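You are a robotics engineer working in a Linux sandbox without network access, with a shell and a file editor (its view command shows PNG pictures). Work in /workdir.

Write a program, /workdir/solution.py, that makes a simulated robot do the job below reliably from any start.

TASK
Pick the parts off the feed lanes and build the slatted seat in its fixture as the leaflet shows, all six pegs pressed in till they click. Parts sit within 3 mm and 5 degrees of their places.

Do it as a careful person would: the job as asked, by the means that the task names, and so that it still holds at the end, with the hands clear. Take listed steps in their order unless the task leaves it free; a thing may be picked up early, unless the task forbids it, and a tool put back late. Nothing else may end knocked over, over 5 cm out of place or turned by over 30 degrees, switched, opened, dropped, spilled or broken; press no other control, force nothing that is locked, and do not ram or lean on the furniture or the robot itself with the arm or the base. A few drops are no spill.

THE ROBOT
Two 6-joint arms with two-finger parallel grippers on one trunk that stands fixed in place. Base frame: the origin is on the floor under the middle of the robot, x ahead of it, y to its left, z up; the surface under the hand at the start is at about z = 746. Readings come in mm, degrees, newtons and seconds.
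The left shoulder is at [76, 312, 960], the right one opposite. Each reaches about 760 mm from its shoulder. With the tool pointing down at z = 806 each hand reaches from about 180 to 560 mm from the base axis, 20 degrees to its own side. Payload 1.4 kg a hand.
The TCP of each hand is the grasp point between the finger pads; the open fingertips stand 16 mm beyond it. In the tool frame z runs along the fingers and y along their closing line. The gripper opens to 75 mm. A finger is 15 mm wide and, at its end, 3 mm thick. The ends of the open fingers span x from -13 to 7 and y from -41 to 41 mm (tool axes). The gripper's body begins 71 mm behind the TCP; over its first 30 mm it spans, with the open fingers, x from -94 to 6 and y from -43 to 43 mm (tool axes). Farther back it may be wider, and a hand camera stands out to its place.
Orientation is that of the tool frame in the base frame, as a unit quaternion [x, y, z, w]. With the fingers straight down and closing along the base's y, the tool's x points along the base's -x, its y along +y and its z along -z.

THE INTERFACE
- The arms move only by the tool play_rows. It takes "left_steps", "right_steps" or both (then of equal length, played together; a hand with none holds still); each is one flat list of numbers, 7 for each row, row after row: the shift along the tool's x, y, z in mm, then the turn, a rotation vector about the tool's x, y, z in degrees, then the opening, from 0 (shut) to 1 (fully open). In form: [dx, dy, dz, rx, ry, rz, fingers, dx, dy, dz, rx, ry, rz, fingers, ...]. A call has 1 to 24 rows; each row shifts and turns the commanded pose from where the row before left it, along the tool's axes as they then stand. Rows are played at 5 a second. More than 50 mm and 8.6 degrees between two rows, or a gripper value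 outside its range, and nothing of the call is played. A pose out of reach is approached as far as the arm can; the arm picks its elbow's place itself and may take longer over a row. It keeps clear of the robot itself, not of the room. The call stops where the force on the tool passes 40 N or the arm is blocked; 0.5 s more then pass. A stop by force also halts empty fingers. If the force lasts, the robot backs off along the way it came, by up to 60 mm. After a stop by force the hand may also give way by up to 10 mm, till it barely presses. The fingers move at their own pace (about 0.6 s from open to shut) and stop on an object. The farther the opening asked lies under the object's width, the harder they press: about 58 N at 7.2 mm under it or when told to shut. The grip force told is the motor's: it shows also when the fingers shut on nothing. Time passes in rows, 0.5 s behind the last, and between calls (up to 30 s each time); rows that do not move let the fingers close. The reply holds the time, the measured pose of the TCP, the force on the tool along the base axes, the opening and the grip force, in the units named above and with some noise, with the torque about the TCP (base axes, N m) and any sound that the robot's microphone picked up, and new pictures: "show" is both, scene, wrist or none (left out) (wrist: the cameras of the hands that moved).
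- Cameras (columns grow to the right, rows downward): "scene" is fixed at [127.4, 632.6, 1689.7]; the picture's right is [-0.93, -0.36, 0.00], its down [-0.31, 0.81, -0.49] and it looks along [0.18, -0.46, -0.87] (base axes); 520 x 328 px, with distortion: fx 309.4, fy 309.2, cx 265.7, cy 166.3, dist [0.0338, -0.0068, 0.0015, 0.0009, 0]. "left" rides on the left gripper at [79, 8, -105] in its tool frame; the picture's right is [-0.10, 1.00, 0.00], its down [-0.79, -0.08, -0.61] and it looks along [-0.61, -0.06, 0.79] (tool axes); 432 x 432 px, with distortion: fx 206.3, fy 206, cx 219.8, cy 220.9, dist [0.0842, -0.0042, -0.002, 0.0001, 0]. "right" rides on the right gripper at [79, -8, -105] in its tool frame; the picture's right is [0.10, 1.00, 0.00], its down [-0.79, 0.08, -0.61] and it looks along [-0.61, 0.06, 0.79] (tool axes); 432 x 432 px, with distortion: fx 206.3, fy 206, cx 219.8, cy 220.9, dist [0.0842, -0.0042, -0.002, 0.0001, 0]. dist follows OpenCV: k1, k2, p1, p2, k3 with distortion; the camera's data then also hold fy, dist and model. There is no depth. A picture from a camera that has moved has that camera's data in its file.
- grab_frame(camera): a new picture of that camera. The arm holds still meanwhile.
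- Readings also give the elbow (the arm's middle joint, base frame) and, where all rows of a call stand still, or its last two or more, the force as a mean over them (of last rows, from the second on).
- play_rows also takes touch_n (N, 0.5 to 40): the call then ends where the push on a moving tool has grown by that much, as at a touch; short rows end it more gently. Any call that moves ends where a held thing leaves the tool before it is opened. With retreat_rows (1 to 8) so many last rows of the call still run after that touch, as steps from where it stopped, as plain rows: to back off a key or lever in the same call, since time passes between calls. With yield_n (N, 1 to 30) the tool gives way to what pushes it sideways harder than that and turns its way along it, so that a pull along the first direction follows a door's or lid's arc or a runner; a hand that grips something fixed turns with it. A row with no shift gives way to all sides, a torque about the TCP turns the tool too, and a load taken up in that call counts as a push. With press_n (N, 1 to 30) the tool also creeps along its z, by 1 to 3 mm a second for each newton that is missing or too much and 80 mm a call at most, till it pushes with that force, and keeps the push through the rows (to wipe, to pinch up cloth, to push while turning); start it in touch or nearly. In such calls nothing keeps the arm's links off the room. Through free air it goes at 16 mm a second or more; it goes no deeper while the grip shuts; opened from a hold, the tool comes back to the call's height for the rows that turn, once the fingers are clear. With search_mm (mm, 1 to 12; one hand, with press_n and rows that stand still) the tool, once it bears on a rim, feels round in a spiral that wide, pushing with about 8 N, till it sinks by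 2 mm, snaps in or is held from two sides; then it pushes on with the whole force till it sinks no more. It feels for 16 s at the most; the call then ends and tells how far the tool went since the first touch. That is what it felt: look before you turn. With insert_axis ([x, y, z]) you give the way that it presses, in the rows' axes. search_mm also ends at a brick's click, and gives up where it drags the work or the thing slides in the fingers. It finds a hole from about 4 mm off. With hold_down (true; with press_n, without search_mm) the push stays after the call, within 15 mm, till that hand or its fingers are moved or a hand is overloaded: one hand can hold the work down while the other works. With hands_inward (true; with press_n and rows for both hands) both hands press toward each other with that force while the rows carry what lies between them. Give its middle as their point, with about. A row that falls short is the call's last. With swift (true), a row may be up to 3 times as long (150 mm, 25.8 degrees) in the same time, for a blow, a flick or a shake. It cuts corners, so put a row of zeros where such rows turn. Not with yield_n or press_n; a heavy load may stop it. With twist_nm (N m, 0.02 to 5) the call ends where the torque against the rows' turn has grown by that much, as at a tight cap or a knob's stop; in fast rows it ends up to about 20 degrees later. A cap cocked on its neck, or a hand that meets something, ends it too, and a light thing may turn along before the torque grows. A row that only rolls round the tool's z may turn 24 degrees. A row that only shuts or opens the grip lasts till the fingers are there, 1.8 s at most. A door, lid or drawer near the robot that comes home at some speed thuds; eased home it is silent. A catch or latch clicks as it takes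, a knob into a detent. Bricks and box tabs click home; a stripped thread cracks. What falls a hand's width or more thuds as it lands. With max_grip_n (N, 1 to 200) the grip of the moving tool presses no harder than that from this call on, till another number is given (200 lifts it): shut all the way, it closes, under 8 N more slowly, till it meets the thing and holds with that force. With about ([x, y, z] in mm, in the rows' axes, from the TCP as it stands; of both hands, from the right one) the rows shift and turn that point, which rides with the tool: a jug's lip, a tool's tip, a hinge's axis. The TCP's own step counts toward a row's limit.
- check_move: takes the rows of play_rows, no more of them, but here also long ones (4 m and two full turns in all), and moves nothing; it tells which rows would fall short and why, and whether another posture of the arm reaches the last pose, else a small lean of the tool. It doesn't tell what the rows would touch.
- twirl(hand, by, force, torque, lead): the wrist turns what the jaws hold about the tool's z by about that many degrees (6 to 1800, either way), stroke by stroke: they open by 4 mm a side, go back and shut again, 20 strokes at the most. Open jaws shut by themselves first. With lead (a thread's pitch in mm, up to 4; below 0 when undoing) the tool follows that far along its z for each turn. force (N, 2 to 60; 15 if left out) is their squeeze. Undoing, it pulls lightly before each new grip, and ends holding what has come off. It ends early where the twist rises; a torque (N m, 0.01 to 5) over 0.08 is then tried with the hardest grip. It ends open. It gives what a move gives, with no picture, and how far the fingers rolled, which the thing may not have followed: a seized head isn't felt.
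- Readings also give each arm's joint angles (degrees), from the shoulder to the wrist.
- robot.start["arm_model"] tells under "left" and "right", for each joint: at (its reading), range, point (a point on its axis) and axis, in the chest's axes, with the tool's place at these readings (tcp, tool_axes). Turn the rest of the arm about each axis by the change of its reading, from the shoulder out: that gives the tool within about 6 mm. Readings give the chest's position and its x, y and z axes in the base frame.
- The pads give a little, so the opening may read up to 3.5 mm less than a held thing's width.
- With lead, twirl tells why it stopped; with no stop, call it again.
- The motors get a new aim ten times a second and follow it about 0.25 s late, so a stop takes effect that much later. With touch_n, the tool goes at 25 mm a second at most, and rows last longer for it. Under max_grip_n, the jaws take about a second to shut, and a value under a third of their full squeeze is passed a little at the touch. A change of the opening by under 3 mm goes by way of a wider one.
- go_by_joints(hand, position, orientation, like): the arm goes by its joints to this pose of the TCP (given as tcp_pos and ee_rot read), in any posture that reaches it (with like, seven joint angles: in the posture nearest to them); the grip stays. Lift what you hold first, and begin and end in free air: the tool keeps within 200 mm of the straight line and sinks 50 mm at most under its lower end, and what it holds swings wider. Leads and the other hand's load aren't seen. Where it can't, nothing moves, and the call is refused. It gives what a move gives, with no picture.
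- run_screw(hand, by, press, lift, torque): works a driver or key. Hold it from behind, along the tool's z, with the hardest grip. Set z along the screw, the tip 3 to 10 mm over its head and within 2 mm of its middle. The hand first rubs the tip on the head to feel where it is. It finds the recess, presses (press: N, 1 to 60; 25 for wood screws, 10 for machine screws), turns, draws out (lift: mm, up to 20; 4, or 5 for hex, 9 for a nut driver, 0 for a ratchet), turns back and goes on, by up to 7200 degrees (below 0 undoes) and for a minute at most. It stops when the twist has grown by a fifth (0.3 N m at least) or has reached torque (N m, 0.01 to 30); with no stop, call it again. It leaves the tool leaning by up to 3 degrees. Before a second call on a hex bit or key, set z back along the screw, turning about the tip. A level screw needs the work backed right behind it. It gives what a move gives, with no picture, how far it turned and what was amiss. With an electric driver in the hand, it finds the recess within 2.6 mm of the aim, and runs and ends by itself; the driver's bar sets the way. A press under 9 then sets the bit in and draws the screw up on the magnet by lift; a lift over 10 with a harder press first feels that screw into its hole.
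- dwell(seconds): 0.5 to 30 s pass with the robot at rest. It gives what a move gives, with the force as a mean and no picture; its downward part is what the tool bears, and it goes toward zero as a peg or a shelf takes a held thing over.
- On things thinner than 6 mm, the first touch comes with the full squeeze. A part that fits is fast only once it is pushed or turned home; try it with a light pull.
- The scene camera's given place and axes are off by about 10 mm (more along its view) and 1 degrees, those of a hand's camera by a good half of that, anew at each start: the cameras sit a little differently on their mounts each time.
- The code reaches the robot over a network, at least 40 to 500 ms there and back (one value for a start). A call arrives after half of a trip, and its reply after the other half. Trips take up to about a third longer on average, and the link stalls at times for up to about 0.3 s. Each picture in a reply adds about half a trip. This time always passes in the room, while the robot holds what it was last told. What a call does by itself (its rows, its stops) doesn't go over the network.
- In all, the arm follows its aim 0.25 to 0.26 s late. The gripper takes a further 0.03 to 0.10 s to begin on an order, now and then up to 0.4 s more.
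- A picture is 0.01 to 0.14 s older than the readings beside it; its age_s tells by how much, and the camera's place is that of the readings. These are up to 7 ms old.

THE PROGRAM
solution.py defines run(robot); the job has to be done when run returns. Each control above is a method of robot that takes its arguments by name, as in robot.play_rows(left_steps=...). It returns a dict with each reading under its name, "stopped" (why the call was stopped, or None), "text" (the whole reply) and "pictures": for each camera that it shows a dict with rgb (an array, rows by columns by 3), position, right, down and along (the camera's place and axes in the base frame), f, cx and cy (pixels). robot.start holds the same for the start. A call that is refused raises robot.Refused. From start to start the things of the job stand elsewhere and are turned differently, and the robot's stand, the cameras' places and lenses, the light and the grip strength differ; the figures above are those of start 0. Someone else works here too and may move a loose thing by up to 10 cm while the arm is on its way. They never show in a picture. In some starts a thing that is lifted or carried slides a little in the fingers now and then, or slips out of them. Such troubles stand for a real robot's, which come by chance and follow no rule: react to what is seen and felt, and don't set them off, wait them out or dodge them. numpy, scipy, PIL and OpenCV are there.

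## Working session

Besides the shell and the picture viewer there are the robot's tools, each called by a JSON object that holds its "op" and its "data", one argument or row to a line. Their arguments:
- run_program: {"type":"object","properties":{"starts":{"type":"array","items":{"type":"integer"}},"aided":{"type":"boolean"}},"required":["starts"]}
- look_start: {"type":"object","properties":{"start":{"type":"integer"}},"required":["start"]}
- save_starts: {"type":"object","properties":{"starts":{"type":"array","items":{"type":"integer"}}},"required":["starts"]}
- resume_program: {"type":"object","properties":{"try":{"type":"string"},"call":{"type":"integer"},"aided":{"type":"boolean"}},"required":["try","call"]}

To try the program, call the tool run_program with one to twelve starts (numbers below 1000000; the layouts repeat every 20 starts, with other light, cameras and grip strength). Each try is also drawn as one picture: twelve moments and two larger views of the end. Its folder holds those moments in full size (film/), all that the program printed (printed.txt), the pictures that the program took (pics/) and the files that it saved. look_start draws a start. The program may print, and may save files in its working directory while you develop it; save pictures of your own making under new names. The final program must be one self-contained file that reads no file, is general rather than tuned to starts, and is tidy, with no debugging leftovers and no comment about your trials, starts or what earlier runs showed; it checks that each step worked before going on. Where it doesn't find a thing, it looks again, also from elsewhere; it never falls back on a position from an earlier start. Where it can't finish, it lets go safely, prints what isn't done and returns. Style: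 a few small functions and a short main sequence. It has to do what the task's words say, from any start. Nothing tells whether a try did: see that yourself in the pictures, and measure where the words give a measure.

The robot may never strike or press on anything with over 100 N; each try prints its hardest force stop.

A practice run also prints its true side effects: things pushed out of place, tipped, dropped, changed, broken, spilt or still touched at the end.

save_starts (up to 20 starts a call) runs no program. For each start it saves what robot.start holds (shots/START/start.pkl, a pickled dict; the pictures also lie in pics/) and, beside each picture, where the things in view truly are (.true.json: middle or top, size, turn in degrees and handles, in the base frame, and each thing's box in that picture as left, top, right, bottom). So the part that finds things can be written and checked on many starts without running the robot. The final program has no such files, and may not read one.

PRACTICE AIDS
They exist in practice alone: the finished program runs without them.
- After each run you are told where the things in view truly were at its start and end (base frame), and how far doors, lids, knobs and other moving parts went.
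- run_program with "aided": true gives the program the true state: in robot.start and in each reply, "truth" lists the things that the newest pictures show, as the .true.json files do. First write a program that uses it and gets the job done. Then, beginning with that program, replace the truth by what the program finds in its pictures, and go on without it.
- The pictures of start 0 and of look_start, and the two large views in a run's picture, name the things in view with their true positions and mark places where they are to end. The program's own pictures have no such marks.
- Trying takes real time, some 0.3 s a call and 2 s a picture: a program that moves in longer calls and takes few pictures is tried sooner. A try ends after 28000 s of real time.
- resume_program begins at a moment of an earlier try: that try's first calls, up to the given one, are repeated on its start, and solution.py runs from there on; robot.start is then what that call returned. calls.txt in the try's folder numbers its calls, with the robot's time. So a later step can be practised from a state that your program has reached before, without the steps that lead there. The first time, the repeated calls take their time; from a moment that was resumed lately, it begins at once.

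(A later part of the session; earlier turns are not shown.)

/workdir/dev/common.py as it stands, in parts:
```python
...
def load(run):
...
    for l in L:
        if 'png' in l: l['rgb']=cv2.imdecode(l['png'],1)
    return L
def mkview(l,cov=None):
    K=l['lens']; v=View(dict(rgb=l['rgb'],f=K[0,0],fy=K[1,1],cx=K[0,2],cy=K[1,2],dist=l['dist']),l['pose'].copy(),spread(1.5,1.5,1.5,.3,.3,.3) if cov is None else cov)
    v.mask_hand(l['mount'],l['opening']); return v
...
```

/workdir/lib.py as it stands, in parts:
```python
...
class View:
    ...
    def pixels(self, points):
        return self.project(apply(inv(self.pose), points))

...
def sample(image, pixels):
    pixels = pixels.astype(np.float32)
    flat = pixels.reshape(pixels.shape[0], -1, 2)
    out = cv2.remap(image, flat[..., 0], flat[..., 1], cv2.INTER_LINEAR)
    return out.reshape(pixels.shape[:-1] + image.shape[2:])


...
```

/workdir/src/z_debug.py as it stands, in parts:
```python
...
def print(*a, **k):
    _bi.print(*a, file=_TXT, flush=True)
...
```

```bash
cd /workdir && cat src/z_debug.py mk.sh res.sh src/x_probe.txt dev/common.py dev/pegs_truth.py dev/pegfind.py; ls runs dev
```

```text
import pickle as _pk, traceback as _tb
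_LOG = []
import time as _tm
_T0 = _tm.time()
import builtins as _bi
_TXT = open('trace.txt', 'w')
def print(*a, **k):
    _bi.print(*a, file=_TXT, flush=True)
    if str(a[0]).startswith(('RESULT', 'Traceback', 'Not', 'Done', '!', 'Setback', 'Stopped')): _bi.print(*a)
_N = [0]
np.set_printoptions(suppress=True, linewidth=200, precision=2)
def _draw(view, things, sc=2):
    im = cv2.resize(view.rgb[..., ::-1].astype('u1'), None, fx=sc, fy=sc, interpolation=cv2.INTER_CUBIC)
    for th in things:
        keep = th.support, th.samples
        m = match(view, th, things, 1)
        th.support, th.samples = keep
        if m:
            for p, z, w in zip(view.project(apply(view.seen_from(th), m[0])), m[1], m[3]):
                cv2.circle(im, tuple((((p + .5) * sc - .5) * 16).astype(int)), 14, (0, 200, 0) if w > 0 and norm(p - z) < .9 else (0, 0, 255), -1, cv2.LINE_AA, 4)
    return im
_look = Cell.look
def _look2(self, arm, *a, **k):
    view = _look(self, arm, *a, **k)
    _N[0] += 1
    ths = self.things() + [arm.load] * bool(arm.load)
    print(f"  look{_N[0]} {arm.name} t={arm.reply['t']} rt={_tm.time() - _T0:.0f} cpu={_tm.process_time():.0f} c={_C[0]} innov", twist(inv(arm.calibration.guess) @ view.pose).round(1), ' '.join(f"{t.kind[:2]}{'*' if t.held else ''}{t.support:.2f}/{t.samples}" for t in ths if t.samples > 5))
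    cv2.imwrite(f'look{_N[0]:03d}.jpg', _draw(view, ths))
    _LOG.append(dict(n=_N[0], arm=arm.name, joints=arm.calibration.joints, opening=arm.opening, pose=view.pose, cov=view.cov, call=_C[0], png=cv2.imencode('.png', view.rgb.astype('u1'))[1], mount=arm.mount, lens=view.lens, dist=view.dist, guess=arm.calibration.guess,
                     things=[(t.kind, t.pose, t.held, t.support) for t in ths]))
    return view
Cell.look = _look2
_C = [0]
class _Spy:
    def __init__(s, robot): s._r = robot; s.start = robot.start; s.Refused = robot.Refused; s.truth = robot.start.get('truth')
    def __getattr__(s, n):
        def f(**k):
            r = getattr(s._r, n)(**k); _C[0] += 1
            if r.get('truth'): s.truth = r['truth']
            extra = [l for l in r['text'].split('\n') if n != 'grab_frame' and not l.startswith(('t:', 'left_', 'right_', 'chest', 'left joints', 'right joints', 'pictures'))]
            if extra: print(f'  [call {_C[0]} t={r.get("t")}]', ' | '.join(extra))
            return r
        return f
_run = run
def run(robot):
    try:
        globals().get('_main', _run)(_Spy(robot))
    except Exception:
        print(_tb.format_exc())
    _pk.dump(_LOG, open('log.pkl', 'wb'))


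def _thing_out(t):
    return t and dict(kind=t.kind, pose=t.pose, cov=t.cov, held=t.held, support=t.support, samples=t.samples, clicked=t.clicked)
def _thing_in(d):
    if not d: return None
    t = Thing(d['kind'], {**SHAPES, 'fixture': FIXTURE, 'peg': PEG, 'stand': STAND, 'leaflet': globals().get('LEAFLET')}[d['kind']], d['pose'], d['cov'], d['held'])
    t.support, t.samples, t.clicked = d['support'], d['samples'], d.get('clicked', False)
    return t
def _save(cell, tag):
    st = dict(call=_C[0], tag=tag, arms=[dict(name=a.name, told_mount=a.told_mount, fingers=a.fingers, aim=a.aim, lag=a.lag, load=_thing_out(a.load), source=a.source, cal=dict(a.calibration.__dict__)) for a in cell.arms],
              lists={k: [_thing_out(t) for t in v] for k, v in cell.__dict__.items() if isinstance(v, list) and k != 'arms'})
    _pk.dump(st, open(f'state{_C[0]:04d}.pkl', 'wb'))
    print(f'== checkpoint {_C[0]} {tag}')
def _restore(robot, st):
    _init = Arm.__init__
    def init(self, robot, name):
        d = [a for a in st['arms'] if a['name'] == name][0]
        self.robot, self.name, self.side = robot, name, 1 if name == 'left' else -1
        self.load, self.fingers, self.heard, self.lag = _thing_in(d['load']), d['fingers'], '', d['lag']
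        self.read(robot.start); self.told_mount = d['told_mount']; self.source = d.get('source')
        self.aim = d['aim'] if d['aim'] is not None else self.reading @ self.lag
        self.calibration = Calibration(self.side, d['cal']['mount']); self.calibration.__dict__.update(d['cal'])
    Arm.__init__ = init
    cell = Cell(robot)
    Arm.__init__ = _init
    for k, v in st['lists'].items(): setattr(cell, k, [_thing_in(t) for t in v])
    _C[0] = st['call']
    return cell
cd /workdir/src; cat [a-y]_*.py > ../lib.py
if [ "$1" = final ]; then grep -v '#D$' ../lib.py > ../solution.py; else cat ../lib.py z_debug.py ${1:-} > ../solution.py; fi
python3 -m py_compile ../solution.py
# usage: sh res.sh RUN CALL body.txt
cd /workdir
python3 - "$1" "$2" "$3" <<'PY'
import sys, base64
run, call, body = sys.argv[1:]
b = base64.b64encode(open(f'runs/{run}/state{int(call):04d}.pkl', 'rb').read()).decode()
open('src/_res.txt', 'w').write(f'\nimport base64 as _b64\n_ST = _pk.loads(_b64.b64decode("{b}"))\n' + open('src/' + body).read())
PY
sh mk.sh _res.txt
def _main(robot):
    cell = Cell(robot)
    for arm in cell.arms:
        make_way(cell, arm)
        calibrate(cell, arm)
    take_stock(cell)
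    print("RESULT", [len(cell.all(k)) for k in SLOTS], len(cell.all("leaflet")))
    _save(cell, "stock")
    for peg in cell.all("peg"):
        if peg.pose[2, 2] < 0.9:
            print("RESULT lying", twist(peg.pose), len(in_the_way(cell)))
            move_peg(cell, peg)
            print("RESULT put", twist(cell.loose[-1].pose))
            take_stock(cell)
            print("RESULT", [len(cell.all(k)) for k in SLOTS], len(cell.all("leaflet")))
            break
import sys,pickle,numpy as np,cv2
sys.path.insert(0,'/workdir')
import lib
from lib import *
np.set_printoptions(suppress=True,precision=2,linewidth=200)
def load(run):
    L=pickle.load(open(f'/workdir/runs/{run}/log.pkl','rb'))
    for l in L:
        if 'png' in l: l['rgb']=cv2.imdecode(l['png'],1)
    return L
def mkview(l,cov=None):
    K=l['lens']; v=View(dict(rgb=l['rgb'],f=K[0,0],fy=K[1,1],cx=K[0,2],cy=K[1,2],dist=l['dist']),l['pose'].copy(),spread(1.5,1.5,1.5,.3,.3,.3) if cov is None else cov)
    v.mask_hand(l['mount'],l['opening']); return v
def draw(view, things, sc=2):
    im = cv2.resize(view.rgb[..., ::-1].astype('u1'), None, fx=sc, fy=sc, interpolation=cv2.INTER_CUBIC)
    for th in things:
        m = match(view, th, things, 1)
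        if m:
            for p, z, w in zip(view.project(apply(view.seen_from(th), m[0])), m[1], m[3]):
                cv2.circle(im, tuple((((p + .5) * sc - .5) * 16).astype(int)), 14, (0, 200, 0) if w > 0 and norm(p - z) < .9 else (0, 0, 255), -1, cv2.LINE_AA, 4)
    return im
import json
def camera_of(p): return pose(*p["position"], *Rotation.from_matrix(np.array([p["right"], p["down"], p["along"]]).T).as_rotvec(degrees=True))
def nominal_mount(side):
    R=np.array([[-.104*side,.9945,0],[-.79,-.083*side,-.607],[-.604,-.063*side,.794]]).T
    return pose(79,8*side,-105,*Rotation.from_matrix(R).as_rotvec(degrees=True))
def picview(png,opening=75):
    p=json.load(open(png[:-4]+'.json')); p['rgb']=cv2.imread(png)[...,::-1]
    v=View(p,camera_of(p),spread(10,10,10,3,3,3)); v.mask_hand(nominal_mount(1 if 'left' in png else -1),opening); return v
import json,glob,numpy as np
def layout(s):
    P={}; L=None; X0=None
    for f in glob.glob(f'/workdir/shots/{s}/pics/*.true.json'):
        d=json.load(open(f)); d=d if isinstance(d,list) else [v for v in d.values() if isinstance(v,list)][-1]
        for t in d:
            n=t['name']; m=t['centre']
            if 'peg' in n: P[tuple(round(v) for v in m)]=t
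            if 'leaflet' in n: L=t
            if 'slat' in n: X0=m[0]
    return X0,P,L
if __name__=='__main__':
  for s in range(20):
    X0,P,L=layout(s)
    print(s,X0,len(P),[(int(p[0]-X0),p[1]-50)+((p[2],P[p]['tilt']) if p[2]!=762 else ()) for p in sorted(P,key=lambda p:p[1])],L and (L['centre'][0]-X0,L['centre'][1]-50,L['yaw']))
  print(L)
from common import *
from t2 import things_of
from pegs_truth import layout
import time
HEAD = np.array([0, 0, 40.0])
GROUND = np.array([box(-400, 800, -900, 900, -99, TABLE), box(-151, 151, -160, 160, -99, 0)])

def distances(boxes, points):
    beyond = np.maximum(boxes[:, 0] - points[:, None], points[:, None] - boxes[:, 1])
    return (norm(np.maximum(beyond, 0), axis=2) + np.minimum(beyond.max(2), 0)).min(1)

def room(points, things):
    return np.min([distances(GROUND, points), *(distances(t.shape.boxes, apply(inv(t.pose), points)) for t in things)], axis=0)

def redness(view):
    red, green = view.smooth[..., 0], view.smooth[..., 1]
    return cv2.GaussianBlur((red - green) / (red + green + 20), (0, 0), 1.5)

def covered(view, point, things):
    return any(hidden(t.shape.boxes, apply(inv(t.pose), view.pose[:3, 3]), apply(inv(t.pose), [point]))[0] for t in things)

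def find_leaflet(view):
    places = poses(grid(range(240, 420, 6), range(-200, 200, 8), [TABLE], [0], [0], range(-20, 21, 4))) @ pose(ry=-63)
    found = best_fit(view, Thing("leaflet", LEAFLET, None, spread(3, 10, 10, 4, 2, 2)), inv(view.pose) @ places, 3, (6, 4, 3, 2, 1.5, 1))
    found.pose, found.held = view.pose @ found.pose, False
    return found

def spot_pegs(view, things):
    red = redness(view) * view.clear
    pegs = []
    peaks = np.argwhere((red > 0.12) & (red == cv2.dilate(red, np.ones((9, 9)))))[:, ::-1]
    for pixel in peaks:
        ray = view.pose[:3, 3] + unit(view.rays([pixel])) * np.arange(60, 600, 2)[:, None]
        free = room(ray, things)
        lying, standing = ray[np.argmax(free < 9)], view.on_level([pixel], TABLE + HEAD[2])[0]
        if covered(view, ray[np.argmax(free < 0)] , [t for t in things if t.kind in ('brown slat', 'leaflet')]) and 0: pass
        hit = ray[np.argmax(free < 0)][None]
        on = [t.kind for t in things if distances(t.shape.boxes, apply(inv(t.pose), hit))[0] < 4]
        options = []
        if not covered(view, standing, things):
            options.append((pose(*standing) @ pose(*-HEAD) @ poses(grid(*[range(-4, 5, 2)] * 2, *[[0]] * 4)), spread(4, 4, 1.5, 2.5, 2.5, 0.01), 1))
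        if 'brown slat' not in on and 'leaflet' not in on:
            options.append((np.array([pose(*lying, rz=rz) @ pose(ry=ry) @ pose(*-HEAD) for rz in range(0, 360, 12) for ry in (62, 73, 84)]), spread(3, 3, 3, 6, 6, 0.01), 0.85))
        for places, cov, odds in options:
            places = inv(view.pose) @ places
            for k in np.argsort(-rate(view, PEG, places, 1))[:2]:
                peg = Thing("peg", PEG, places[k], cov, True)
                fit(view, [peg], (3, 2, 1.5, 1, 1), things)
                peg.pose, peg.held, peg.merit = view.pose @ peg.pose, False, merit(peg) * odds
                pegs.append(peg)
    return pegs

if __name__=='__main__':
  V=pickle.load(open('pv.pkl','rb'))
  for s in sorted({l['s'] for l in V}):
    ls=[l for l in V if l['s']==s]; vs=[mkview(l,RIGID) for l in ls]
    th=things_of(ls[-1])+[Thing('stand',STAND,np.eye(4),RIGID)]
    t=time.time(); lf=[find_leaflet(v) for v in vs]
    print(s,'leaflet',[(twist(f.pose@pose(ry=63)).round().tolist(),round(f.support,2),f.samples) for f in lf],time.time()-t)
    th.append(max(lf,key=merit))
    X0,P,_=layout(s); T=np.array([(p[0]-X0,p[1]-50,p[2]-750) for p in P])
    c=[]
    for i,v in enumerate(vs):
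        for p in spot_pegs(v,th): p.i=i; c.append(p)
    kept=[]
    for p in sorted(c,key=lambda p:-p.merit):
        h=apply(p.pose,HEAD)
        if all(norm(h-apply(q.pose,HEAD))>14 for q in kept) and p.merit>.35:
            kept.append(p); m=apply(p.pose,[0,0,22.5]); d=T-m
            ev=[round(float(sample(redness(v),v.pixels([h])[None])[0,0]),2) for v in vs if sample(v.clear,v.pixels([h])[None])[0,0]>.9 and not covered(v,h,th)]
            print('  ',p.i,round(p.merit,2),round(p.support,2),p.samples,m.round(),'tilt',np.degrees(np.arccos(p.pose[2,2])).round(),'err',d[norm(d,axis=1).argmin()].round(1),ev)
    print(time.time()-t)
dev:
ba.py
ba1.py
ba2.py
base.py
common.py
e1.py
e2.py
feas.py
ff.py
fing.py
fric.py
furn.py
go.py
handpic.py
handpic2.py
jm.py
kin.py
mounts.pkl
ob.py
pegfind.py
pegs_truth.py
plan_test.py
poses.pkl
pv.pkl
pv.py
rep.pkl
rep.py
sub.py
t.py
t2.py
t3.py

runs:
002_start1
003_start0
004_start0
005_start1
006_start0
006_start1
006_start8
007_start1
008_start1
009_start0
009_start1
009_start2
010_start0
011_start0
012_start11
012_start13
012_start16
012_start2
012_start3
012_start4
012_start7
012_start8
014_start8
015_start11
016_start11
017_start11
018_start11
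019_start0
019_start1
019_start2
020_start3
021_start4
022_start1
022_start4
023_start1
023_start4
024_start11
025_start11
026_start13
026_start15
026_start16
026_start17
026_start18
026_start19
026_start7
026_start8
```

```bash
cd /workdir && for s in 8 13 18; do echo "== $s"; grep -v "settled\|\[call" runs/026_start$s/trace.txt | cut -c1-220 | head -90; done
```

```text
== 8
mount [  76.7    -9.09 -101.47  -30.4   -27.57   80.66] 0.9875
  look1 right t=22.9 rt=28 cpu=3 c=11 innov [-0.7 -0.3  0.8  0.1 -0.1 -0. ] fi0.80/554 st1.00/129
  look2 right t=22.9 rt=28 cpu=3 c=11 innov [ 0.2 -1.4 -0.5 -0.1 -0.2 -0.1] fi0.71/400 st1.00/57
  look3 right t=22.9 rt=28 cpu=3 c=11 innov [ 1.1 -0.4 -1.1 -0.   0.4 -0.1] fi0.67/764 st0.94/156
  look4 right t=22.9 rt=29 cpu=3 c=11 innov [ 0.1  0.   0.3 -0.1 -0.1  0.1] fi0.92/303 st1.00/46
mount [  88.32   11.58 -113.54  -28.63  -31.12   91.97] 0.975
  look5 left t=47.6 rt=56 cpu=5 c=22 innov [ 0.6 -0.3 -1.2 -0.1 -0.2  0.1] fi0.82/627 st0.99/105
  look6 left t=47.6 rt=56 cpu=5 c=22 innov [ 1.2 -0.8 -1.  -0.1  0.2 -0.1] fi0.95/461 st1.00/71
  look7 left t=47.6 rt=56 cpu=5 c=22 innov [ 0.2  2.5  2.3 -0.5 -0.1 -0.1] fi0.92/215 st0.92/100
  look8 left t=47.6 rt=56 cpu=5 c=22 innov [ 0.5 -0.1  0.   0.  -0.2  0. ] fi0.93/600 st0.98/89
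  look9 right t=54.4 rt=62 cpu=6 c=25 innov [ 0.1  0.3 -0.3 -0.1  0.1  0.2] fi0.65/650 st0.98/123
  look10 right t=58.1 rt=67 cpu=7 c=27 innov [ 1.1  0.6  1.1 -0.2  0.3 -0.1] fi0.63/483 st0.98/110
part cross rail 0.89 [  -0.3  -330.79   37.96   45.66   -0.11   -0.07] 0.08 0.08
part pale slat 0.85 [  -0.43 -259.24   41.05   45.48   -0.15   -0.04] 0.05 0.05
part side rail 0.84 [  -0.32 -201.09   40.96   46.58    0.26   -0.07] 0.07 0.07
part brown slat 0.75 [  -0.41 -394.46   40.36   46.03   -0.14   -0.12] 0.14 0.15
  look11 right t=62.4 rt=74 cpu=8 c=29 innov [-0.   0.9  0.4 -0.4 -0.1  0.2] fi0.71/41 st0.95/109 cr1.00/22 pa1.00/41 si0.93/66 br1.00/25
  look12 right t=65.7 rt=79 cpu=8 c=31 innov [-0.6  0.3  0.  -0.1 -0.   0. ] fi0.89/74 st0.99/136 si0.69/30
  look13 left t=73.6 rt=85 cpu=9 c=34 innov [ 0.8  0.5 -0.2 -0.   0.  -0.3] fi0.88/251 st0.89/95
  look14 left t=77.7 rt=91 cpu=10 c=36 innov [-1.4 -0.  -0.2 -0.2 -0.3 -0.1] fi0.88/279 st0.99/59
part side rail 0.88 [ -0.25 267.2   40.78  45.57   0.18   0.03] 0.07 0.07
part cross rail 0.85 [ -0.7  407.35  37.8   45.71  -0.14   0.07] 0.07 0.07
part pale slat 0.83 [ -0.35 208.87  41.04  45.68  -0.02   0.06] 0.03 0.04
part brown slat 0.81 [ -0.36 343.69  40.16  46.08  -0.18   0.13] 0.15 0.15
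part pale slat 0.75 [ -0.78 479.25  40.98  45.93  -0.1    0.05] 0.04 0.05
  look15 left t=82.2 rt=97 cpu=11 c=38 innov [ 0.9  1.2 -0.4 -0.4  0.1 -0.1] fi0.81/65 st0.95/121 si0.91/72 cr1.00/23 pa0.99/70 br0.97/47
  look16 left t=85.0 rt=100 cpu=12 c=40 innov [ 0.5  0.2 -0.  -0.  -0.1  0.1] fi0.92/100 st0.98/143 pa0.95/29
leaflet [297.72  -9.74  -7.96  -1.16   2.37  -0.83] 0.8306451612903226
peg 0.78 [ 250.2  -181.23   29.54    0.14   -0.3     0.  ]
peg 0.63 [ 213.45 -241.99   29.88    0.     -0.03    0.  ]
peg 0.57 [248.13 -79.28  29.71  -0.33  -0.1    0.  ]
peg 0.52 [ 204.39 -170.57   30.16   -0.05    0.18   -0.  ]
! stock ['cross rail', 'pale slat', 'side rail', 'brown slat', 'side rail', 'cross rail', 'pale slat', 'brown slat', 'pale slat', 'leaflet', 'peg', 'peg', 'peg', 'peg']
  look17 right t=98.3 rt=120 cpu=18 c=43 innov [-0.3  0.2 -0.1  0.   0.1  0.1] fi0.66/641 st0.95/130
  look18 right t=101.7 rt=124 cpu=19 c=45 innov [ 0.7 -0.   0.6 -0.1  0.2 -0.1] fi0.63/489 st0.98/115
part side rail 0.86 [  -0.26 -201.21   41.51   46.15    0.41   -0.05] 0.07 0.07
part cross rail 0.85 [  -0.1  -330.42   37.66   45.45   -0.04   -0.08] 0.08 0.07
part pale slat 0.84 [   0.   -258.67   40.3    46.04   -0.27   -0.07] 0.05 0.05
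part brown slat 0.7 [  -0.25 -393.89   40.78   46.06    0.01   -0.07] 0.13 0.15
  look19 right t=106.5 rt=131 cpu=20 c=47 innov [ 0.   0.8 -0.3 -0.1 -0.1  0. ] fi0.91/42 st0.93/113 si0.83/28 pa1.00/18
  look20 right t=109.6 rt=135 cpu=20 c=49 innov [ 0.1 -0.6  0.4 -0.1 -0.1 -0. ] fi1.00/10 st0.99/120
  look21 left t=117.7 rt=143 cpu=20 c=52 innov [ 0.4 -0.   0.  -0.   0.  -0.2] fi0.77/319 st0.90/101
  look22 left t=121.6 rt=147 cpu=22 c=54 innov [-0.9  0.4 -0.1 -0.1 -0.3 -0.1] fi0.95/215 st1.00/69
part side rail 0.89 [  0.11 267.09  40.11  45.46   0.14   0.03] 0.07 0.07
part cross rail 0.89 [ -0.54 407.24  37.28  45.63  -0.14   0.09] 0.07 0.07
part pale slat 0.81 [  0.02 208.62  40.19  45.69  -0.15   0.16] 0.03 0.04
part pale slat 0.78 [ -1.08 478.82  40.97  46.51  -0.22   0.01] 0.04 0.04
part brown slat 0.77 [ -0.65 343.43  40.46  46.24  -0.17   0.16] 0.15 0.15
  look23 left t=126.0 rt=153 cpu=23 c=56 innov [ 0.8  0.7 -0.5 -0.1  0.1  0. ] fi0.84/62 st0.95/121 si0.99/37 pa0.96/28 br0.94/19
  look24 left t=129.0 rt=157 cpu=23 c=58 innov [ 0.5 -0.  -0.   0.1 -0.1  0.1] fi0.98/99 st1.00/127
leaflet [295.85 -10.09  -6.26  -0.74   2.66  -0.42] 0.8461538461538461
peg 0.77 [ 205.24 -168.73   29.54   -1.54   -1.31    0.  ]
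peg 0.76 [ 251.24 -183.55   30.2     0.28   -1.69   -0.  ]
peg 0.72 [ 214.1  -241.62   29.89   -0.22   -0.02    0.  ]
peg 0.56 [247.45 -76.65  30.68  -0.16  -0.51  -0.  ]
peg 0.52 [ 133.66   51.26    9.6   108.78    2.67 -141.8 ]
! stock ['side rail', 'cross rail', 'pale slat', 'brown slat', 'side rail', 'cross rail', 'pale slat', 'pale slat', 'brown slat', 'leaflet', 'peg', 'peg', 'peg', 'peg', 'peg']
  look25 right t=140.6 rt=171 cpu=28 c=61 innov [-0.2  0.4 -0.1  0.   0.   0.1] fi0.63/626 st1.00/97
  look26 right t=144.1 rt=175 cpu=29 c=63 innov [-0.1  0.2  0.1 -0.2  0.2 -0.1] fi0.61/491 st1.00/101
part pale slat 0.86 [  -0.42 -259.26   41.45   45.76   -0.06   -0.02] 0.05 0.05
part cross rail 0.86 [  -0.78 -331.12   38.54   45.82   -0.05   -0.13] 0.08 0.07
part side rail 0.82 [  -0.38 -201.14   40.69   46.38    0.06   -0.09] 0.07 0.07
part brown slat 0.78 [  -0.39 -394.51   40.14   46.1    -0.29   -0.08] 0.15 0.15
  look27 right t=148.3 rt=181 cpu=30 c=65 innov [-0.4  0.3  0.  -0.1 -0.1  0.1] fi0.12/11 st0.88/102 pa0.95/88 cr0.98/63 si0.92/60 br0.97/56
  look28 right t=151.2 rt=184 cpu=30 c=67 innov [-0.3 -0.2  0.2 -0.   0.   0.1] fi0.98/84 st1.00/127 pa0.99/46 si0.87/70
  look29 left t=159.3 rt=194 cpu=30 c=70 innov [ 0.2  0.3  0.2 -0.   0.1 -0.2] fi0.91/215 st0.91/66
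  look30 left t=163.2 rt=199 cpu=31 c=72 innov [-0.7 -0.  -0.3 -0.1 -0.1  0. ] fi0.73/284 st1.00/40
part pale slat 0.87 [ -0.59 208.64  41.67  45.89   0.09   0.01] 0.03 0.04
part side rail 0.83 [ -0.51 266.9   40.93  45.6    0.19   0.03] 0.06 0.07
part brown slat 0.82 [ -0.28 343.83  40.42  45.77  -0.26   0.11] 0.15 0.15
part cross rail 0.81 [ -0.91 407.36  38.32  45.55  -0.05   0.09] 0.07 0.07
part pale slat 0.68 [ -0.73 479.24  41.61  45.13  -0.07   0.  ] 0.04 0.05
  look31 left t=167.4 rt=205 cpu=33 c=74 innov [-0.8  0.6  0.4 -0.1 -0.2 -0.1] fi0.58/40 st0.95/122 pa0.96/84 si0.89/85 br0.98/74 cr0.96/58 pa0.95/23
  look32 left t=170.6 rt=209 cpu=33 c=76 innov [ 0.8  0.1  0.2  0.   0.  -0.1] fi0.97/103 st0.99/140 pa0.97/85 si0.95/74
leaflet [302.35  -9.87 -11.85  -2.13   2.33  -2.  ] 0.8102189781021898
peg 0.75 [ 248.76 -182.94   30.      0.19    0.09   -0.  ]
peg 0.62 [247.3  -78.76  29.18  -0.06   0.18   0.  ]
peg 0.61 [ 204.1  -170.03   29.9    -0.58   -0.53   -0.  ]
peg 0.6 [ 212.35 -243.04   29.83    0.14   -0.72    0.  ]
peg 0.51 [ 146.44   51.51    7.19   79.5    14.6  -138.27]
! stock ['pale slat', 'cross rail', 'side rail', 'brown slat', 'pale slat', 'side rail', 'brown slat', 'cross rail', 'pale slat', 'leaflet', 'peg', 'peg', 'peg', 'peg', 'peg']
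RESULT [3, 2, 2, 2, 5] 1
== checkpoint 76 stock
RESULT lying [ 146.44   51.51    7.19   79.5    14.6  -138.27] 1
move peg 10.844045982272082 0 190 [-10. -30.   0.  12.]
  look33 right t=191.7 rt=235 cpu=43 c=81 innov [-1.2  0.3 -0.  -0.3  0.1 -0.2] fi0.76/142 st0.98/71 pa0.87/101 si1.00/17 br0.97/30 cr1.00/7 pa0.91/32 le0.95/117 pe0.28/80
peg at [ 147.92   51.41    9.56   82.61   14.08 -137.25] 0.22416498542927596
Traceback (most recent call last):
  File "solution.py", line 1386, in run
    globals().get('_main', _run)(_Spy(robot))
== 13
mount [  80.99   -8.06 -116.33  -31.01  -27.36   81.47] 1.0
  look1 right t=21.1 rt=23 cpu=3 c=11 innov [-0.  -1.2 -0.3  0.  -0.  -0.2] fi0.89/587 st0.96/65
  look2 right t=21.1 rt=23 cpu=3 c=11 innov [-4.2 -1.2 -0.8  0.3 -0.2  0.2] fi0.87/443 st0.95/59
  look3 right t=21.1 rt=24 cpu=3 c=11 innov [ 0.4 -0.3 -2.3 -0.2  0.3  0.1] fi0.73/805 st0.96/128
  look4 right t=21.1 rt=24 cpu=3 c=11 innov [-0.6  0.4  0.5 -0.2 -0.1  0.2] fi0.95/310 st1.00/20
  moved [ 0.28  1.52  3.57 -0.55  0.69 -0.01]
mount [  83.77    2.79 -103.21  -28.25  -31.04   92.15] 0.975
  look5 left t=46.8 rt=50 cpu=5 c=23 innov [ 0.7  0.9 -2.6  0.2 -0.4  0.1] fi0.85/641 st0.96/131
  look6 left t=46.8 rt=50 cpu=5 c=23 innov [ 2.2 -1.5 -0.9  0.4  0.1 -0.1] fi0.88/465 st0.95/59
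  look7 left t=46.8 rt=50 cpu=5 c=23 innov [-0.   1.2 -0.1 -0.4 -0.3 -0.2] fi0.94/276 st0.89/107
  look8 left t=46.8 rt=50 cpu=5 c=23 innov [ 0.7  0.6 -1.2  0.1 -0.2 -0. ] fi0.92/597 st0.92/110
  look9 right t=53.4 rt=57 cpu=5 c=26 innov [-0.   0.3 -1.3 -0.1  0.1  0.2] fi0.76/678 st0.95/87
  look10 right t=57.5 rt=63 cpu=6 c=28 innov [ 0.5  0.6  0.6 -0.2  0.4  0. ] fi0.75/540 st0.96/88
part cross rail 0.88 [  -0.09 -331.06   38.2    45.54   -0.05   -0.02] 0.08 0.08
part side rail 0.83 [  -0.15 -201.22   41.13   46.52    0.27   -0.05] 0.07 0.07
part pale slat 0.83 [  -0.23 -259.23   41.19   45.     -0.12   -0.01] 0.05 0.05
part brown slat 0.76 [  -0.05 -394.66   40.5    45.83   -0.16    0.02] 0.15 0.16
  look11 right t=62.8 rt=69 cpu=8 c=30 innov [-0.4  1.3 -0.1 -0.4 -0.1  0.1] fi0.63/53 st0.95/120 cr1.00/25 si0.92/66 pa0.99/46 br0.94/28
  look12 right t=66.0 rt=72 cpu=8 c=32 innov [-0.5  0.   0.6 -0.1 -0.   0. ] fi0.98/81 st0.97/140 si0.69/30
  look13 left t=74.7 rt=79 cpu=8 c=35 innov [ 0.9  0.3 -0.1  0.   0.  -0.3] fi0.89/259 st0.88/102
  look14 left t=78.9 rt=84 cpu=9 c=37 innov [-1.5  0.1 -0.2 -0.2 -0.4 -0.2] fi0.82/294 st0.98/80
part cross rail 0.84 [ -0.84 406.87  37.63  45.54  -0.02   0.13] 0.08 0.08
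part side rail 0.81 [ -0.35 266.99  40.55  46.08   0.25   0.05] 0.07 0.07
part pale slat 0.81 [ -0.45 208.95  40.63  45.12  -0.1    0.09] 0.04 0.04
part brown slat 0.77 [ -0.46 343.36  39.65  46.38  -0.23   0.2 ] 0.16 0.16
part pale slat 0.72 [ -1.08 478.16  41.52  45.35  -0.13   0.05] 0.05 0.05
  look15 left t=83.8 rt=91 cpu=10 c=39 innov [ 1.4  0.7 -0.7 -0.4  0.1 -0.1] fi0.76/52 st0.95/115 cr0.88/8 si0.82/65 pa0.95/53 br0.93/32
  look16 left t=86.8 rt=94 cpu=11 c=41 innov [ 1.1 -0.1  0.4  0.  -0.   0.1] fi0.97/99 st0.96/139 pa1.00/15
leaflet [296.44  58.47  -6.03  -0.27   2.05  -0.25] 0.8148148148148148
peg 0.8 [277.29 312.34  28.52   0.96  -1.23  -0.  ]
peg 0.79 [ 233.66 -227.73   29.56    0.26   -1.92    0.  ]
peg 0.76 [ 265.85 -141.23   30.31   -0.11    0.05   -0.  ]
peg 0.73 [173.01 -47.01  28.87  -1.09  -1.21  -0.  ]
peg 0.71 [229.06 232.37  29.71  -0.08   0.28  -0.  ]
! stock ['cross rail', 'side rail', 'pale slat', 'brown slat', 'cross rail', 'side rail', 'pale slat', 'brown slat', 'pale slat', 'leaflet', 'peg', 'peg', 'peg', 'peg', 'peg']
  look17 right t=99.2 rt=110 cpu=16 c=44 innov [-0.4  0.3 -0.7  0.   0.   0.1] fi0.72/697 st0.91/115
  look18 right t=102.7 rt=115 cpu=17 c=46 innov [ 0.8  0.1  0.3 -0.1  0.3 -0.1] fi0.72/546 st0.97/109
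part side rail 0.86 [   0.17 -201.06   40.93   46.43    0.23   -0.07] 0.07 0.07
part cross rail 0.85 [  -0.21 -330.66   38.04   45.34   -0.02   -0.08] 0.08 0.08
part pale slat 0.84 [  -0.07 -258.94   40.8    45.26   -0.17   -0.05] 0.05 0.05
part brown slat 0.69 [  -0.14 -394.16   41.14   45.98   -0.03   -0.06] 0.15 0.16
  look19 right t=108.7 rt=121 cpu=18 c=48 innov [-0.4  0.8 -0.5 -0.1 -0.1  0. ] fi0.81/59 st0.96/123 si0.93/30 pa1.00/19
  look20 right t=112.0 rt=125 cpu=18 c=50 innov [ 0.2 -0.4  0.8 -0.1  0.  -0. ] st0.97/120
  look21 left t=120.8 rt=135 cpu=18 c=53 innov [ 0.4  0.1  0.1 -0.  -0.  -0.3] fi0.80/340 st0.88/105
  look22 left t=124.7 rt=140 cpu=20 c=55 innov [-1.2  0.4 -0.3 -0.1 -0.4 -0.1] fi0.88/211 st0.98/79
part cross rail 0.87 [ -0.84 407.02  37.29  45.55  -0.18   0.13] 0.08 0.08
part side rail 0.82 [  0.12 266.94  40.23  45.81   0.09   0.02] 0.07 0.08
part pale slat 0.75 [ -0.12 208.68  40.11  45.22  -0.19   0.14] 0.04 0.04
part brown slat 0.73 [ -0.32 343.23  39.89  46.53  -0.12   0.18] 0.16 0.16
part pale slat 0.69 [ -0.96 478.45  41.22  45.26  -0.02   0.07] 0.05 0.05
  look23 left t=129.8 rt=145 cpu=21 c=57 innov [ 0.9  0.3 -0.4 -0.1  0.1  0.1] fi0.83/52 st0.96/118 si0.78/27 pa1.00/25 br1.00/8
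  look24 left t=133.1 rt=149 cpu=21 c=59 innov [ 0.1 -0.8  0.4  0.  -0.1  0.2] fi1.00/50 st0.97/120
leaflet [295.77  55.44  -5.24   0.61   2.63   0.74] 0.832
peg 0.79 [275.63 311.3   29.85   0.71  -1.31   0.  ]
peg 0.79 [ 268.05 -145.11   29.21    0.72   -1.62   -0.  ]
peg 0.76 [ 234.08 -227.65   29.4    -0.21   -2.01    0.  ]
peg 0.76 [229.14 233.2   29.85   0.28  -2.22  -0.  ]
peg 0.71 [173.05 -47.89  29.68   1.48  -1.1    0.  ]
! stock ['side rail', 'cross rail', 'pale slat', 'brown slat', 'cross rail', 'side rail', 'pale slat', 'brown slat', 'pale slat', 'leaflet', 'peg', 'peg', 'peg', 'peg', 'peg']
  look25 right t=145.8 rt=164 cpu=26 c=62 innov [-0.4  0.  -0.2 -0.   0.   0.2] fi0.70/617 st0.99/64
  look26 right t=149.4 rt=169 cpu=27 c=64 innov [-0.1  0.2  0.3 -0.3  0.2 -0.1] fi0.72/548 st0.97/69
part cross rail 0.87 [  -0.34 -330.8    38.17   45.48   -0.09   -0.08] 0.08 0.08
part pale slat 0.85 [  -0.1  -259.03   41.14   45.28   -0.12   -0.03] 0.05 0.05
part side rail 0.81 [  -0.05 -201.     40.6    46.47    0.17   -0.03] 0.07 0.08
part brown slat 0.74 [  -0.23 -394.34   40.44   46.08   -0.23   -0.02] 0.16 0.16
  look27 right t=154.0 rt=176 cpu=29 c=66 innov [-0.   0.3 -0.3 -0.1 -0.   0.2] fi0.42/32 st0.91/111 cr1.00/65 pa0.95/90 si0.97/76 br0.97/62
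  look28 right t=157.4 rt=180 cpu=29 c=68 innov [-0.4 -0.3  0.6  0.  -0.   0. ] fi1.00/88 st0.97/135 pa0.98/53 si0.88/72
  look29 left t=166.0 rt=187 cpu=29 c=71 innov [ 0.3  0.3  0.5 -0.   0.1 -0.2] fi0.89/202 st0.84/81
  look30 left t=170.1 rt=192 cpu=30 c=73 innov [-0.5 -0.1 -0.3 -0.1 -0.2 -0.1] fi0.69/317 st0.98/68
part pale slat 0.83 [ -0.64 208.64  41.44  45.04   0.13   0.01] 0.04 0.04
part side rail 0.77 [ -0.46 266.63  40.46  46.24   0.2    0.09] 0.07 0.08
part brown slat 0.76 [ -0.22 343.72  39.77  45.76  -0.27   0.17] 0.16 0.16
part cross rail 0.76 [ -0.84 407.03  37.9   45.65  -0.03   0.07] 0.08 0.08
part pale slat 0.58 [ -1.12 478.28  41.58  45.1    0.01  -0.03] 0.05 0.05
  look31 left t=175.1 rt=199 cpu=32 c=75 innov [-1.2  0.9  0.4 -0.1 -0.3 -0.1] fi0.50/37 st0.92/118 pa0.91/84 si0.85/82 br0.94/70 cr0.94/53 pa0.85/13
  look32 left t=178.2 rt=202 cpu=32 c=77 innov [1.1 0.1 0.1 0.  0.1 0. ] fi0.99/96 st0.95/137 pa0.88/70 si0.92/51
leaflet [296.99  59.85  -6.81  -0.83   2.63  -0.81] 0.8305084745762712
peg 0.78 [275.47 311.04  29.4    0.49  -1.06  -0.  ]
peg 0.76 [172.48 -48.19  29.58   1.59  -2.05   0.  ]
peg 0.76 [ 232.92 -228.35   29.74    0.08    0.3    -0.  ]
peg 0.75 [ 266.43 -146.35   29.95    0.42   -1.04   -0.  ]
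peg 0.68 [228.34 232.47  29.93  -0.2    0.15  -0.  ]
peg 0.47 [ 141.46 -116.99   11.85  -78.8    20.28  135.28]
RESULT [3, 2, 2, 2, 6] 1
== checkpoint 77 stock
RESULT lying [ 141.46 -116.99   11.85  -78.8    20.28  135.28] 1
move peg 11.539507370251249 0 140 [-25.  30.   3.   9.]
  moved [ 0.64 -2.05 -0.38  0.02 -0.04 -0.15]
  look33 right t=198.8 rt=230 cpu=42 c=82 innov [-0.1 -0.1 -0.2  0.  -0.1  0. ] fi0.98/190 st1.00/64 cr0.98/36 pa0.70/50 si0.64/77 br1.00/18 le1.00/98 pe0.92/87 pe0.98/81 pe0.79/67 pe0.50/29
peg at [ 139.56 -117.29    9.53  -75.35   20.43  136.43] 0.2974743872185434
== 18
mount [  89.1    -6.27 -112.49  -30.73  -27.49   81.49] 0.9875
  look1 right t=19.8 rt=23 cpu=3 c=11 innov [-0.5 -0.8  0.5  0.  -0.1 -0.1] fi0.74/615 st1.00/124
  look2 right t=19.8 rt=23 cpu=3 c=11 innov [ 0.8 -0.8 -1.5  0.2 -0.2 -0.1] fi0.74/493 st1.00/71
  look3 right t=19.8 rt=23 cpu=3 c=11 innov [ 0.5  0.3 -0.   0.2  0.5 -0.1] fi0.69/794 st0.93/150
  look4 right t=19.8 rt=23 cpu=3 c=11 innov [ 0.2  0.6  0.7 -0.2 -0.1  0.2] fi0.87/469 st1.00/67
mount [  73.96    8.96 -101.66  -28.26  -31.87   91.2 ] 0.9875
  look5 left t=43.1 rt=48 cpu=5 c=22 innov [ 0.6 -0.5 -2.4 -0.2 -0.2  0.1] fi0.83/601 st0.96/82
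  look6 left t=43.1 rt=48 cpu=5 c=22 innov [-1.5 -1.3 -0.7  0.1  0.3  0. ] fi0.93/396 st1.00/49
  look7 left t=43.1 rt=49 cpu=5 c=22 innov [ 0.9  3.2  2.  -0.6 -0.3 -0.2] fi0.88/259 st0.89/85
  look8 left t=43.1 rt=49 cpu=5 c=22 innov [ 0.7  0.  -0.5  0.  -0.3  0. ] fi0.91/598 st0.92/81
  look9 right t=49.0 rt=54 cpu=5 c=25 innov [-0.3  0.5 -0.5 -0.1  0.3  0.3] fi0.61/664 st0.99/134
  look10 right t=52.5 rt=58 cpu=7 c=27 innov [ 0.9 -0.3  1.3 -0.3  0.5  0. ] fi0.79/581 st0.99/125
part cross rail 0.88 [  -0.61 -330.75   38.     45.72   -0.2    -0.07] 0.08 0.08
part pale slat 0.86 [  -0.39 -259.25   41.18   45.82   -0.11   -0.04] 0.05 0.05
part side rail 0.85 [  -0.3  -201.16   41.1    46.27    0.23   -0.08] 0.07 0.07
part brown slat 0.79 [  -0.53 -394.49   40.34   45.87   -0.2    -0.06] 0.13 0.15
  look11 right t=56.2 rt=64 cpu=8 c=29 innov [ 0.8  1.3  0.2 -0.4  0.1  0.3] fi0.75/69 st0.92/121 cr0.96/34 pa0.96/58 si0.97/72 br0.92/34
  look12 right t=59.4 rt=67 cpu=8 c=31 innov [-0.3  1.   0.4 -0.2  0.1  0.1] fi0.92/98 st1.00/143 si0.81/53
  look13 left t=67.0 rt=73 cpu=8 c=34 innov [ 0.6  0.5  0.2  0.  -0.  -0.4] fi0.82/246 st0.94/75
  look14 left t=70.5 rt=79 cpu=9 c=36 innov [-1.7  0.4 -0.2 -0.2 -0.4 -0.2] fi0.84/217 st1.00/47
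part cross rail 0.85 [ -0.58 407.05  37.75  45.83  -0.15   0.06] 0.07 0.07
part side rail 0.83 [ -0.15 266.92  40.86  45.66   0.24   0.04] 0.07 0.07
part pale slat 0.82 [ -0.17 208.77  40.89  45.49  -0.08   0.09] 0.04 0.04
part brown slat 0.81 [ -0.39 343.33  39.97  46.72  -0.2    0.13] 0.17 0.16
part pale slat 0.71 [ -1.13 478.08  42.18  45.4    0.     0.02] 0.04 0.04
  look15 left t=74.4 rt=84 cpu=11 c=38 innov [ 1.2  2.4 -1.4 -0.8  0.1 -0.1] fi0.59/32 st0.93/109 si0.83/47 pa0.95/33 br0.95/25
  look16 left t=76.8 rt=86 cpu=11 c=40 innov [ 2.   0.5 -0.3  0.   0.1  0.2] fi0.93/78 st0.98/139 pa0.98/13
leaflet [298.74  -2.55  -6.68   0.97   2.44   0.92] 0.824
peg 0.8 [ 259.26 -152.91   28.79    0.62   -1.5    -0.  ]
peg 0.78 [ 292.22 -288.16   29.46    0.05   -1.51   -0.  ]
peg 0.69 [ 223.34 -305.22   29.61    0.24    0.05   -0.  ]
peg 0.68 [ 218.21 -223.2    29.76   -0.33    0.28    0.  ]
peg 0.54 [ 193.6  -151.54   29.68   -1.63   -1.79    0.  ]
! stock ['cross rail', 'pale slat', 'side rail', 'brown slat', 'cross rail', 'side rail', 'pale slat', 'brown slat', 'pale slat', 'leaflet', 'peg', 'peg', 'peg', 'peg', 'peg']
  look17 right t=88.8 rt=103 cpu=16 c=43 innov [-0.6  0.2 -0.9  0.   0.1  0.1] fi0.63/698 st0.92/149
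  look18 right t=91.8 rt=107 cpu=17 c=45 innov [ 0.4 -0.   0.6 -0.1  0.4 -0. ] fi0.63/573 st1.00/129
part side rail 0.89 [   0.04 -201.02   40.87   46.04    0.34   -0.08] 0.07 0.07
part cross rail 0.86 [  -0.24 -330.54   37.65   45.6    -0.13   -0.07] 0.08 0.08
part pale slat 0.85 [  -0.41 -258.76   40.41   46.26   -0.44   -0.07] 0.05 0.05
part brown slat 0.73 [  -0.57 -394.21   40.97   45.86   -0.07   -0.07] 0.12 0.15
  look19 right t=96.1 rt=113 cpu=18 c=47 innov [ 0.2  0.8 -0.8 -0.   0.1  0.1] fi0.81/68 st0.91/126 si0.94/42 cr1.00/9 pa0.95/25
  look20 right t=99.3 rt=116 cpu=19 c=49 innov [ 0.2  0.2  0.9 -0.1  0.  -0. ] fi0.95/71 st1.00/122
  look21 left t=106.8 rt=125 cpu=19 c=52 innov [-0.1  0.4  0.4 -0.   0.1 -0.3] fi0.70/273 st0.84/82
  look22 left t=110.1 rt=129 cpu=20 c=54 innov [-0.9  0.7 -0.4 -0.3 -0.4 -0.1] fi0.86/190 st0.97/57
part cross rail 0.86 [ -0.67 406.97  37.3   45.76  -0.23   0.12] 0.07 0.07
part side rail 0.85 [ -0.33 266.85  40.43  45.59   0.14   0.1 ] 0.07 0.07
part pale slat 0.77 [ -0.03 208.53  40.55  45.95   0.03   0.18] 0.04 0.04
part brown slat 0.74 [  0.45 343.14  39.5   46.6   -0.03   0.16] 0.17 0.16
part pale slat 0.71 [ -1.01 478.1   41.77  45.46   0.07   0.05] 0.04 0.04
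  look23 left t=113.9 rt=134 cpu=21 c=56 innov [ 0.4  1.5 -0.7 -0.2  0.1  0.1] fi0.90/37 st0.95/113 si0.93/16 pa1.00/19
  look24 left t=116.5 rt=137 cpu=21 c=58 innov [ 0.1 -0.7  0.7  0.1  0.   0.2] fi1.00/40 st0.99/120
leaflet [297.54  -0.52  -5.51   0.17   2.63   0.07] 0.8067226890756303
peg 0.77 [ 291.92 -287.9    29.95   -0.22   -1.44    0.  ]
peg 0.75 [ 258.73 -153.28   29.39    0.81   -1.76   -0.  ]
peg 0.67 [ 218.32 -222.91   30.22   -0.07    0.16    0.  ]
peg 0.5 [ 222.74 -304.5    30.35   -0.38   -0.16    0.  ]
! stock ['side rail', 'cross rail', 'pale slat', 'brown slat', 'cross rail', 'side rail', 'pale slat', 'brown slat', 'pale slat', 'leaflet', 'peg', 'peg', 'peg', 'peg']
  look25 right t=126.9 rt=149 cpu=25 c=61 innov [-0.6  0.3 -0.3  0.   0.1  0.1] fi0.58/623 st0.99/107
  look26 right t=130.0 rt=154 cpu=26 c=63 innov [-0.2  0.   0.3 -0.3  0.4 -0. ] fi0.61/582 st0.99/113
part pale slat 0.87 [  -0.14 -258.99   41.09   46.21   -0.12   -0.01] 0.05 0.06
part cross rail 0.87 [  -0.51 -330.76   38.24   45.92   -0.14   -0.08] 0.08 0.09
part side rail 0.85 [  -0.23 -200.94   40.54   46.21    0.03   -0.06] 0.07 0.08
part brown slat 0.76 [  -0.31 -394.4    40.42   45.7    -0.22   -0.05] 0.13 0.16
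  look27 right t=133.9 rt=159 cpu=27 c=65 innov [ 0.1  0.4 -0.1 -0.1 -0.   0.3] fi0.45/32 st0.90/111 pa1.00/93 cr0.94/69 si0.94/66 br0.87/70
  look28 right t=136.3 rt=163 cpu=28 c=67 innov [-0.3  0.   0.2 -0.   0.1  0. ] fi0.94/116 st1.00/140 pa0.97/71 si0.92/78
  look29 left t=143.5 rt=170 cpu=28 c=70 innov [-0.1  0.4 -0.2  0.   0.1 -0.2] fi0.91/199 st0.76/44
  look30 left t=146.9 rt=175 cpu=29 c=72 innov [-0.5  0.2 -0.3 -0.2 -0.2 -0.1] fi0.65/238 st1.00/35
part pale slat 0.87 [ -0.51 208.65  41.77  45.78   0.05   0.02] 0.04 0.04
part brown slat 0.83 [ -0.18 343.82  39.59  46.16  -0.28   0.2 ] 0.17 0.16
part cross rail 0.79 [ -0.84 407.17  38.26  45.76   0.     0.15] 0.07 0.07
part side rail 0.79 [ -0.48 266.67  41.03  46.25   0.12   0.03] 0.07 0.07
part pale slat 0.57 [ -0.94 478.98  41.21  45.1    0.01   0.02] 0.04 0.04
  look31 left t=150.5 rt=179 cpu=30 c=74 innov [-0.4  0.4  0.7 -0.3 -0.1 -0.1] fi0.07/18 st0.90/112 pa0.98/71 br0.96/54 cr0.99/40 si0.88/76 pa1.00/10
  look32 left t=153.2 rt=183 cpu=30 c=76 innov [ 0.8  0.   0.1  0.   0.  -0. ] fi0.98/68 st1.00/130 pa0.89/54 si0.78/51
leaflet [302.15   2.69 -10.15  -1.48   2.49  -1.73] 0.8257575757575758
peg 0.81 [ 292.35 -288.49   29.12    0.29   -1.42    0.  ]
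peg 0.76 [ 258.88 -153.35   28.91    0.28   -0.87   -0.  ]
peg 0.72 [ 193.19 -152.09   29.69   -0.88   -2.1    -0.  ]
peg 0.64 [ 222.78 -305.85   29.67    0.14    0.3    -0.  ]
peg 0.63 [ 218.63 -223.25   29.47   -0.33    0.5     0.  ]
! stock ['pale slat', 'cross rail', 'side rail', 'brown slat', 'pale slat', 'brown slat', 'cross rail', 'side rail', 'pale slat', 'leaflet', 'peg', 'peg', 'peg', 'peg', 'peg']
RESULT [3, 2, 2, 2, 5] 1
== checkpoint 76 stock
```

```bash
cd /workdir/dev && python3 pegs_truth.py
```

```text
0 330.0 6 [(225, -229), (265, -223), (212, -188), (171, 126), (239, 234), (212, 325)] (394.0, 0.0, -90.0)
1 380.0 6 [(212, -193), (167, -62), (268, -44), (167, 18), (201, 201), (244, 212)] None
2 330.0 6 [(230, -297), (238, -174), (170, -36), (209, 181), (218, 241), (320, 286)] (393.0, -59.0, -91.0)
3 330.0 6 [(270, -78), (267, -10), (161, 47), (169, 135), (236, 177), (241, 220)] (394.0, 0.0, -90.0)
4 330.0 5 [(167, -55), (167, 19), (168, 58), (343, 148), (278, 321)] None
5 330.0 6 [(204, -168), (191, -19), (262, 151), (218, 159), (201, 233), (245, 275)] None
6 330.0 6 [(226, -265), (179, -59), (163, 27), (269, 29), (160, 77), (266, 185)] None
7 430.0 5 [(246, -241), (173, -59), (268, -57), (266, 135), (244, 289)] None
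8 330.0 6 [(215, -241), (251, -183), (206, -170), (249, -78), (151, 52, 756, 75), (193, 249)] None
9 430.0 6 [(252, -210), (215, -207), (169, -123), (161, -70), (184, 41), (168, 133)] None
10 330.0 6 [(212, -278), (258, -174), (194, 40), (166, 107), (181, 147), (221, 180)] None
11 430.0 6 [(301, -235), (228, -207), (238, -140, 766, 1), (185, -52), (164, 18), (245, 330)] None
12 430.0 6 [(248, -185), (267, -108), (162, -14), (188, 38), (158, 89), (236, 244)] None
13 380.0 6 [(234, -227), (268, -144), (158, -128, 753, 65), (173, -47), (230, 233), (276, 311)] None
14 430.0 6 [(209, -285), (167, -119), (163, -48), (177, 41), (250, 132), (245, 291)] None
15 430.0 5 [(231, -293), (241, -184), (193, -44), (253, 72), (193, 131)] None
16 330.0 5 [(197, -59, 766, 6), (254, -25), (158, -5), (273, 14), (213, 204)] None
17 330.0 6 [(215, -269), (226, -161), (243, -87, 766, 5), (243, 180), (267, 230), (212, 298)] (394.0, 0.0, -90.0)
18 330.0 4 [(224, -305), (293, -288), (219, -222), (259, -153)] (394.0, 0.0, -90.0)
19 430.0 6 [(228, -211), (262, -155), (159, -29), (161, 13), (161, 67), (194, 181)] None
None
```

```bash
cd /workdir/dev && cat > lp.py <<'E'
from common import *
out=[]
for s,c in ((8,(140,52,8)),(13,(150,-122,5))):
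    L=load(f'026_start{s}'); row=[]
    for l in L:
        v=mkview(l); p=v.pixels([c])[0]
        if l['n'] in (1,3,5,6,12,16,20,24,28,32,33,34,9,13) and 25<p[0]<407 and 25<p[1]<407 and sample(v.clear,p[None,None])[0,0]>.5:
            x,y=p.astype(int); r=45
            im=cv2.copyMakeBorder(l['rgb'][...,::-1],r,r,r,r,0)[y:y+2*r,x:x+2*r]
            red=cv2.copyMakeBorder(np.clip(v.redness*800+40,0,255).astype('u1'),r,r,r,r,0)[y:y+2*r,x:x+2*r]
            im=cv2.resize(np.vstack([im,cv2.cvtColor(red,8)]),None,fx=2.4,fy=2.4,interpolation=cv2.INTER_CUBIC)
            cv2.putText(im,f"{s}:{l['n']}",(2,14),0,.5,(0,255,0)); row.append(im)
    print(len(row))
    row=row[-7:]; row+= [row[0]*0]*(7-len(row)); out.append(np.hstack(row))
cv2.imwrite('../v/a.png',np.vstack(out))
E
python3 lp.py
```

```text
8
7
```

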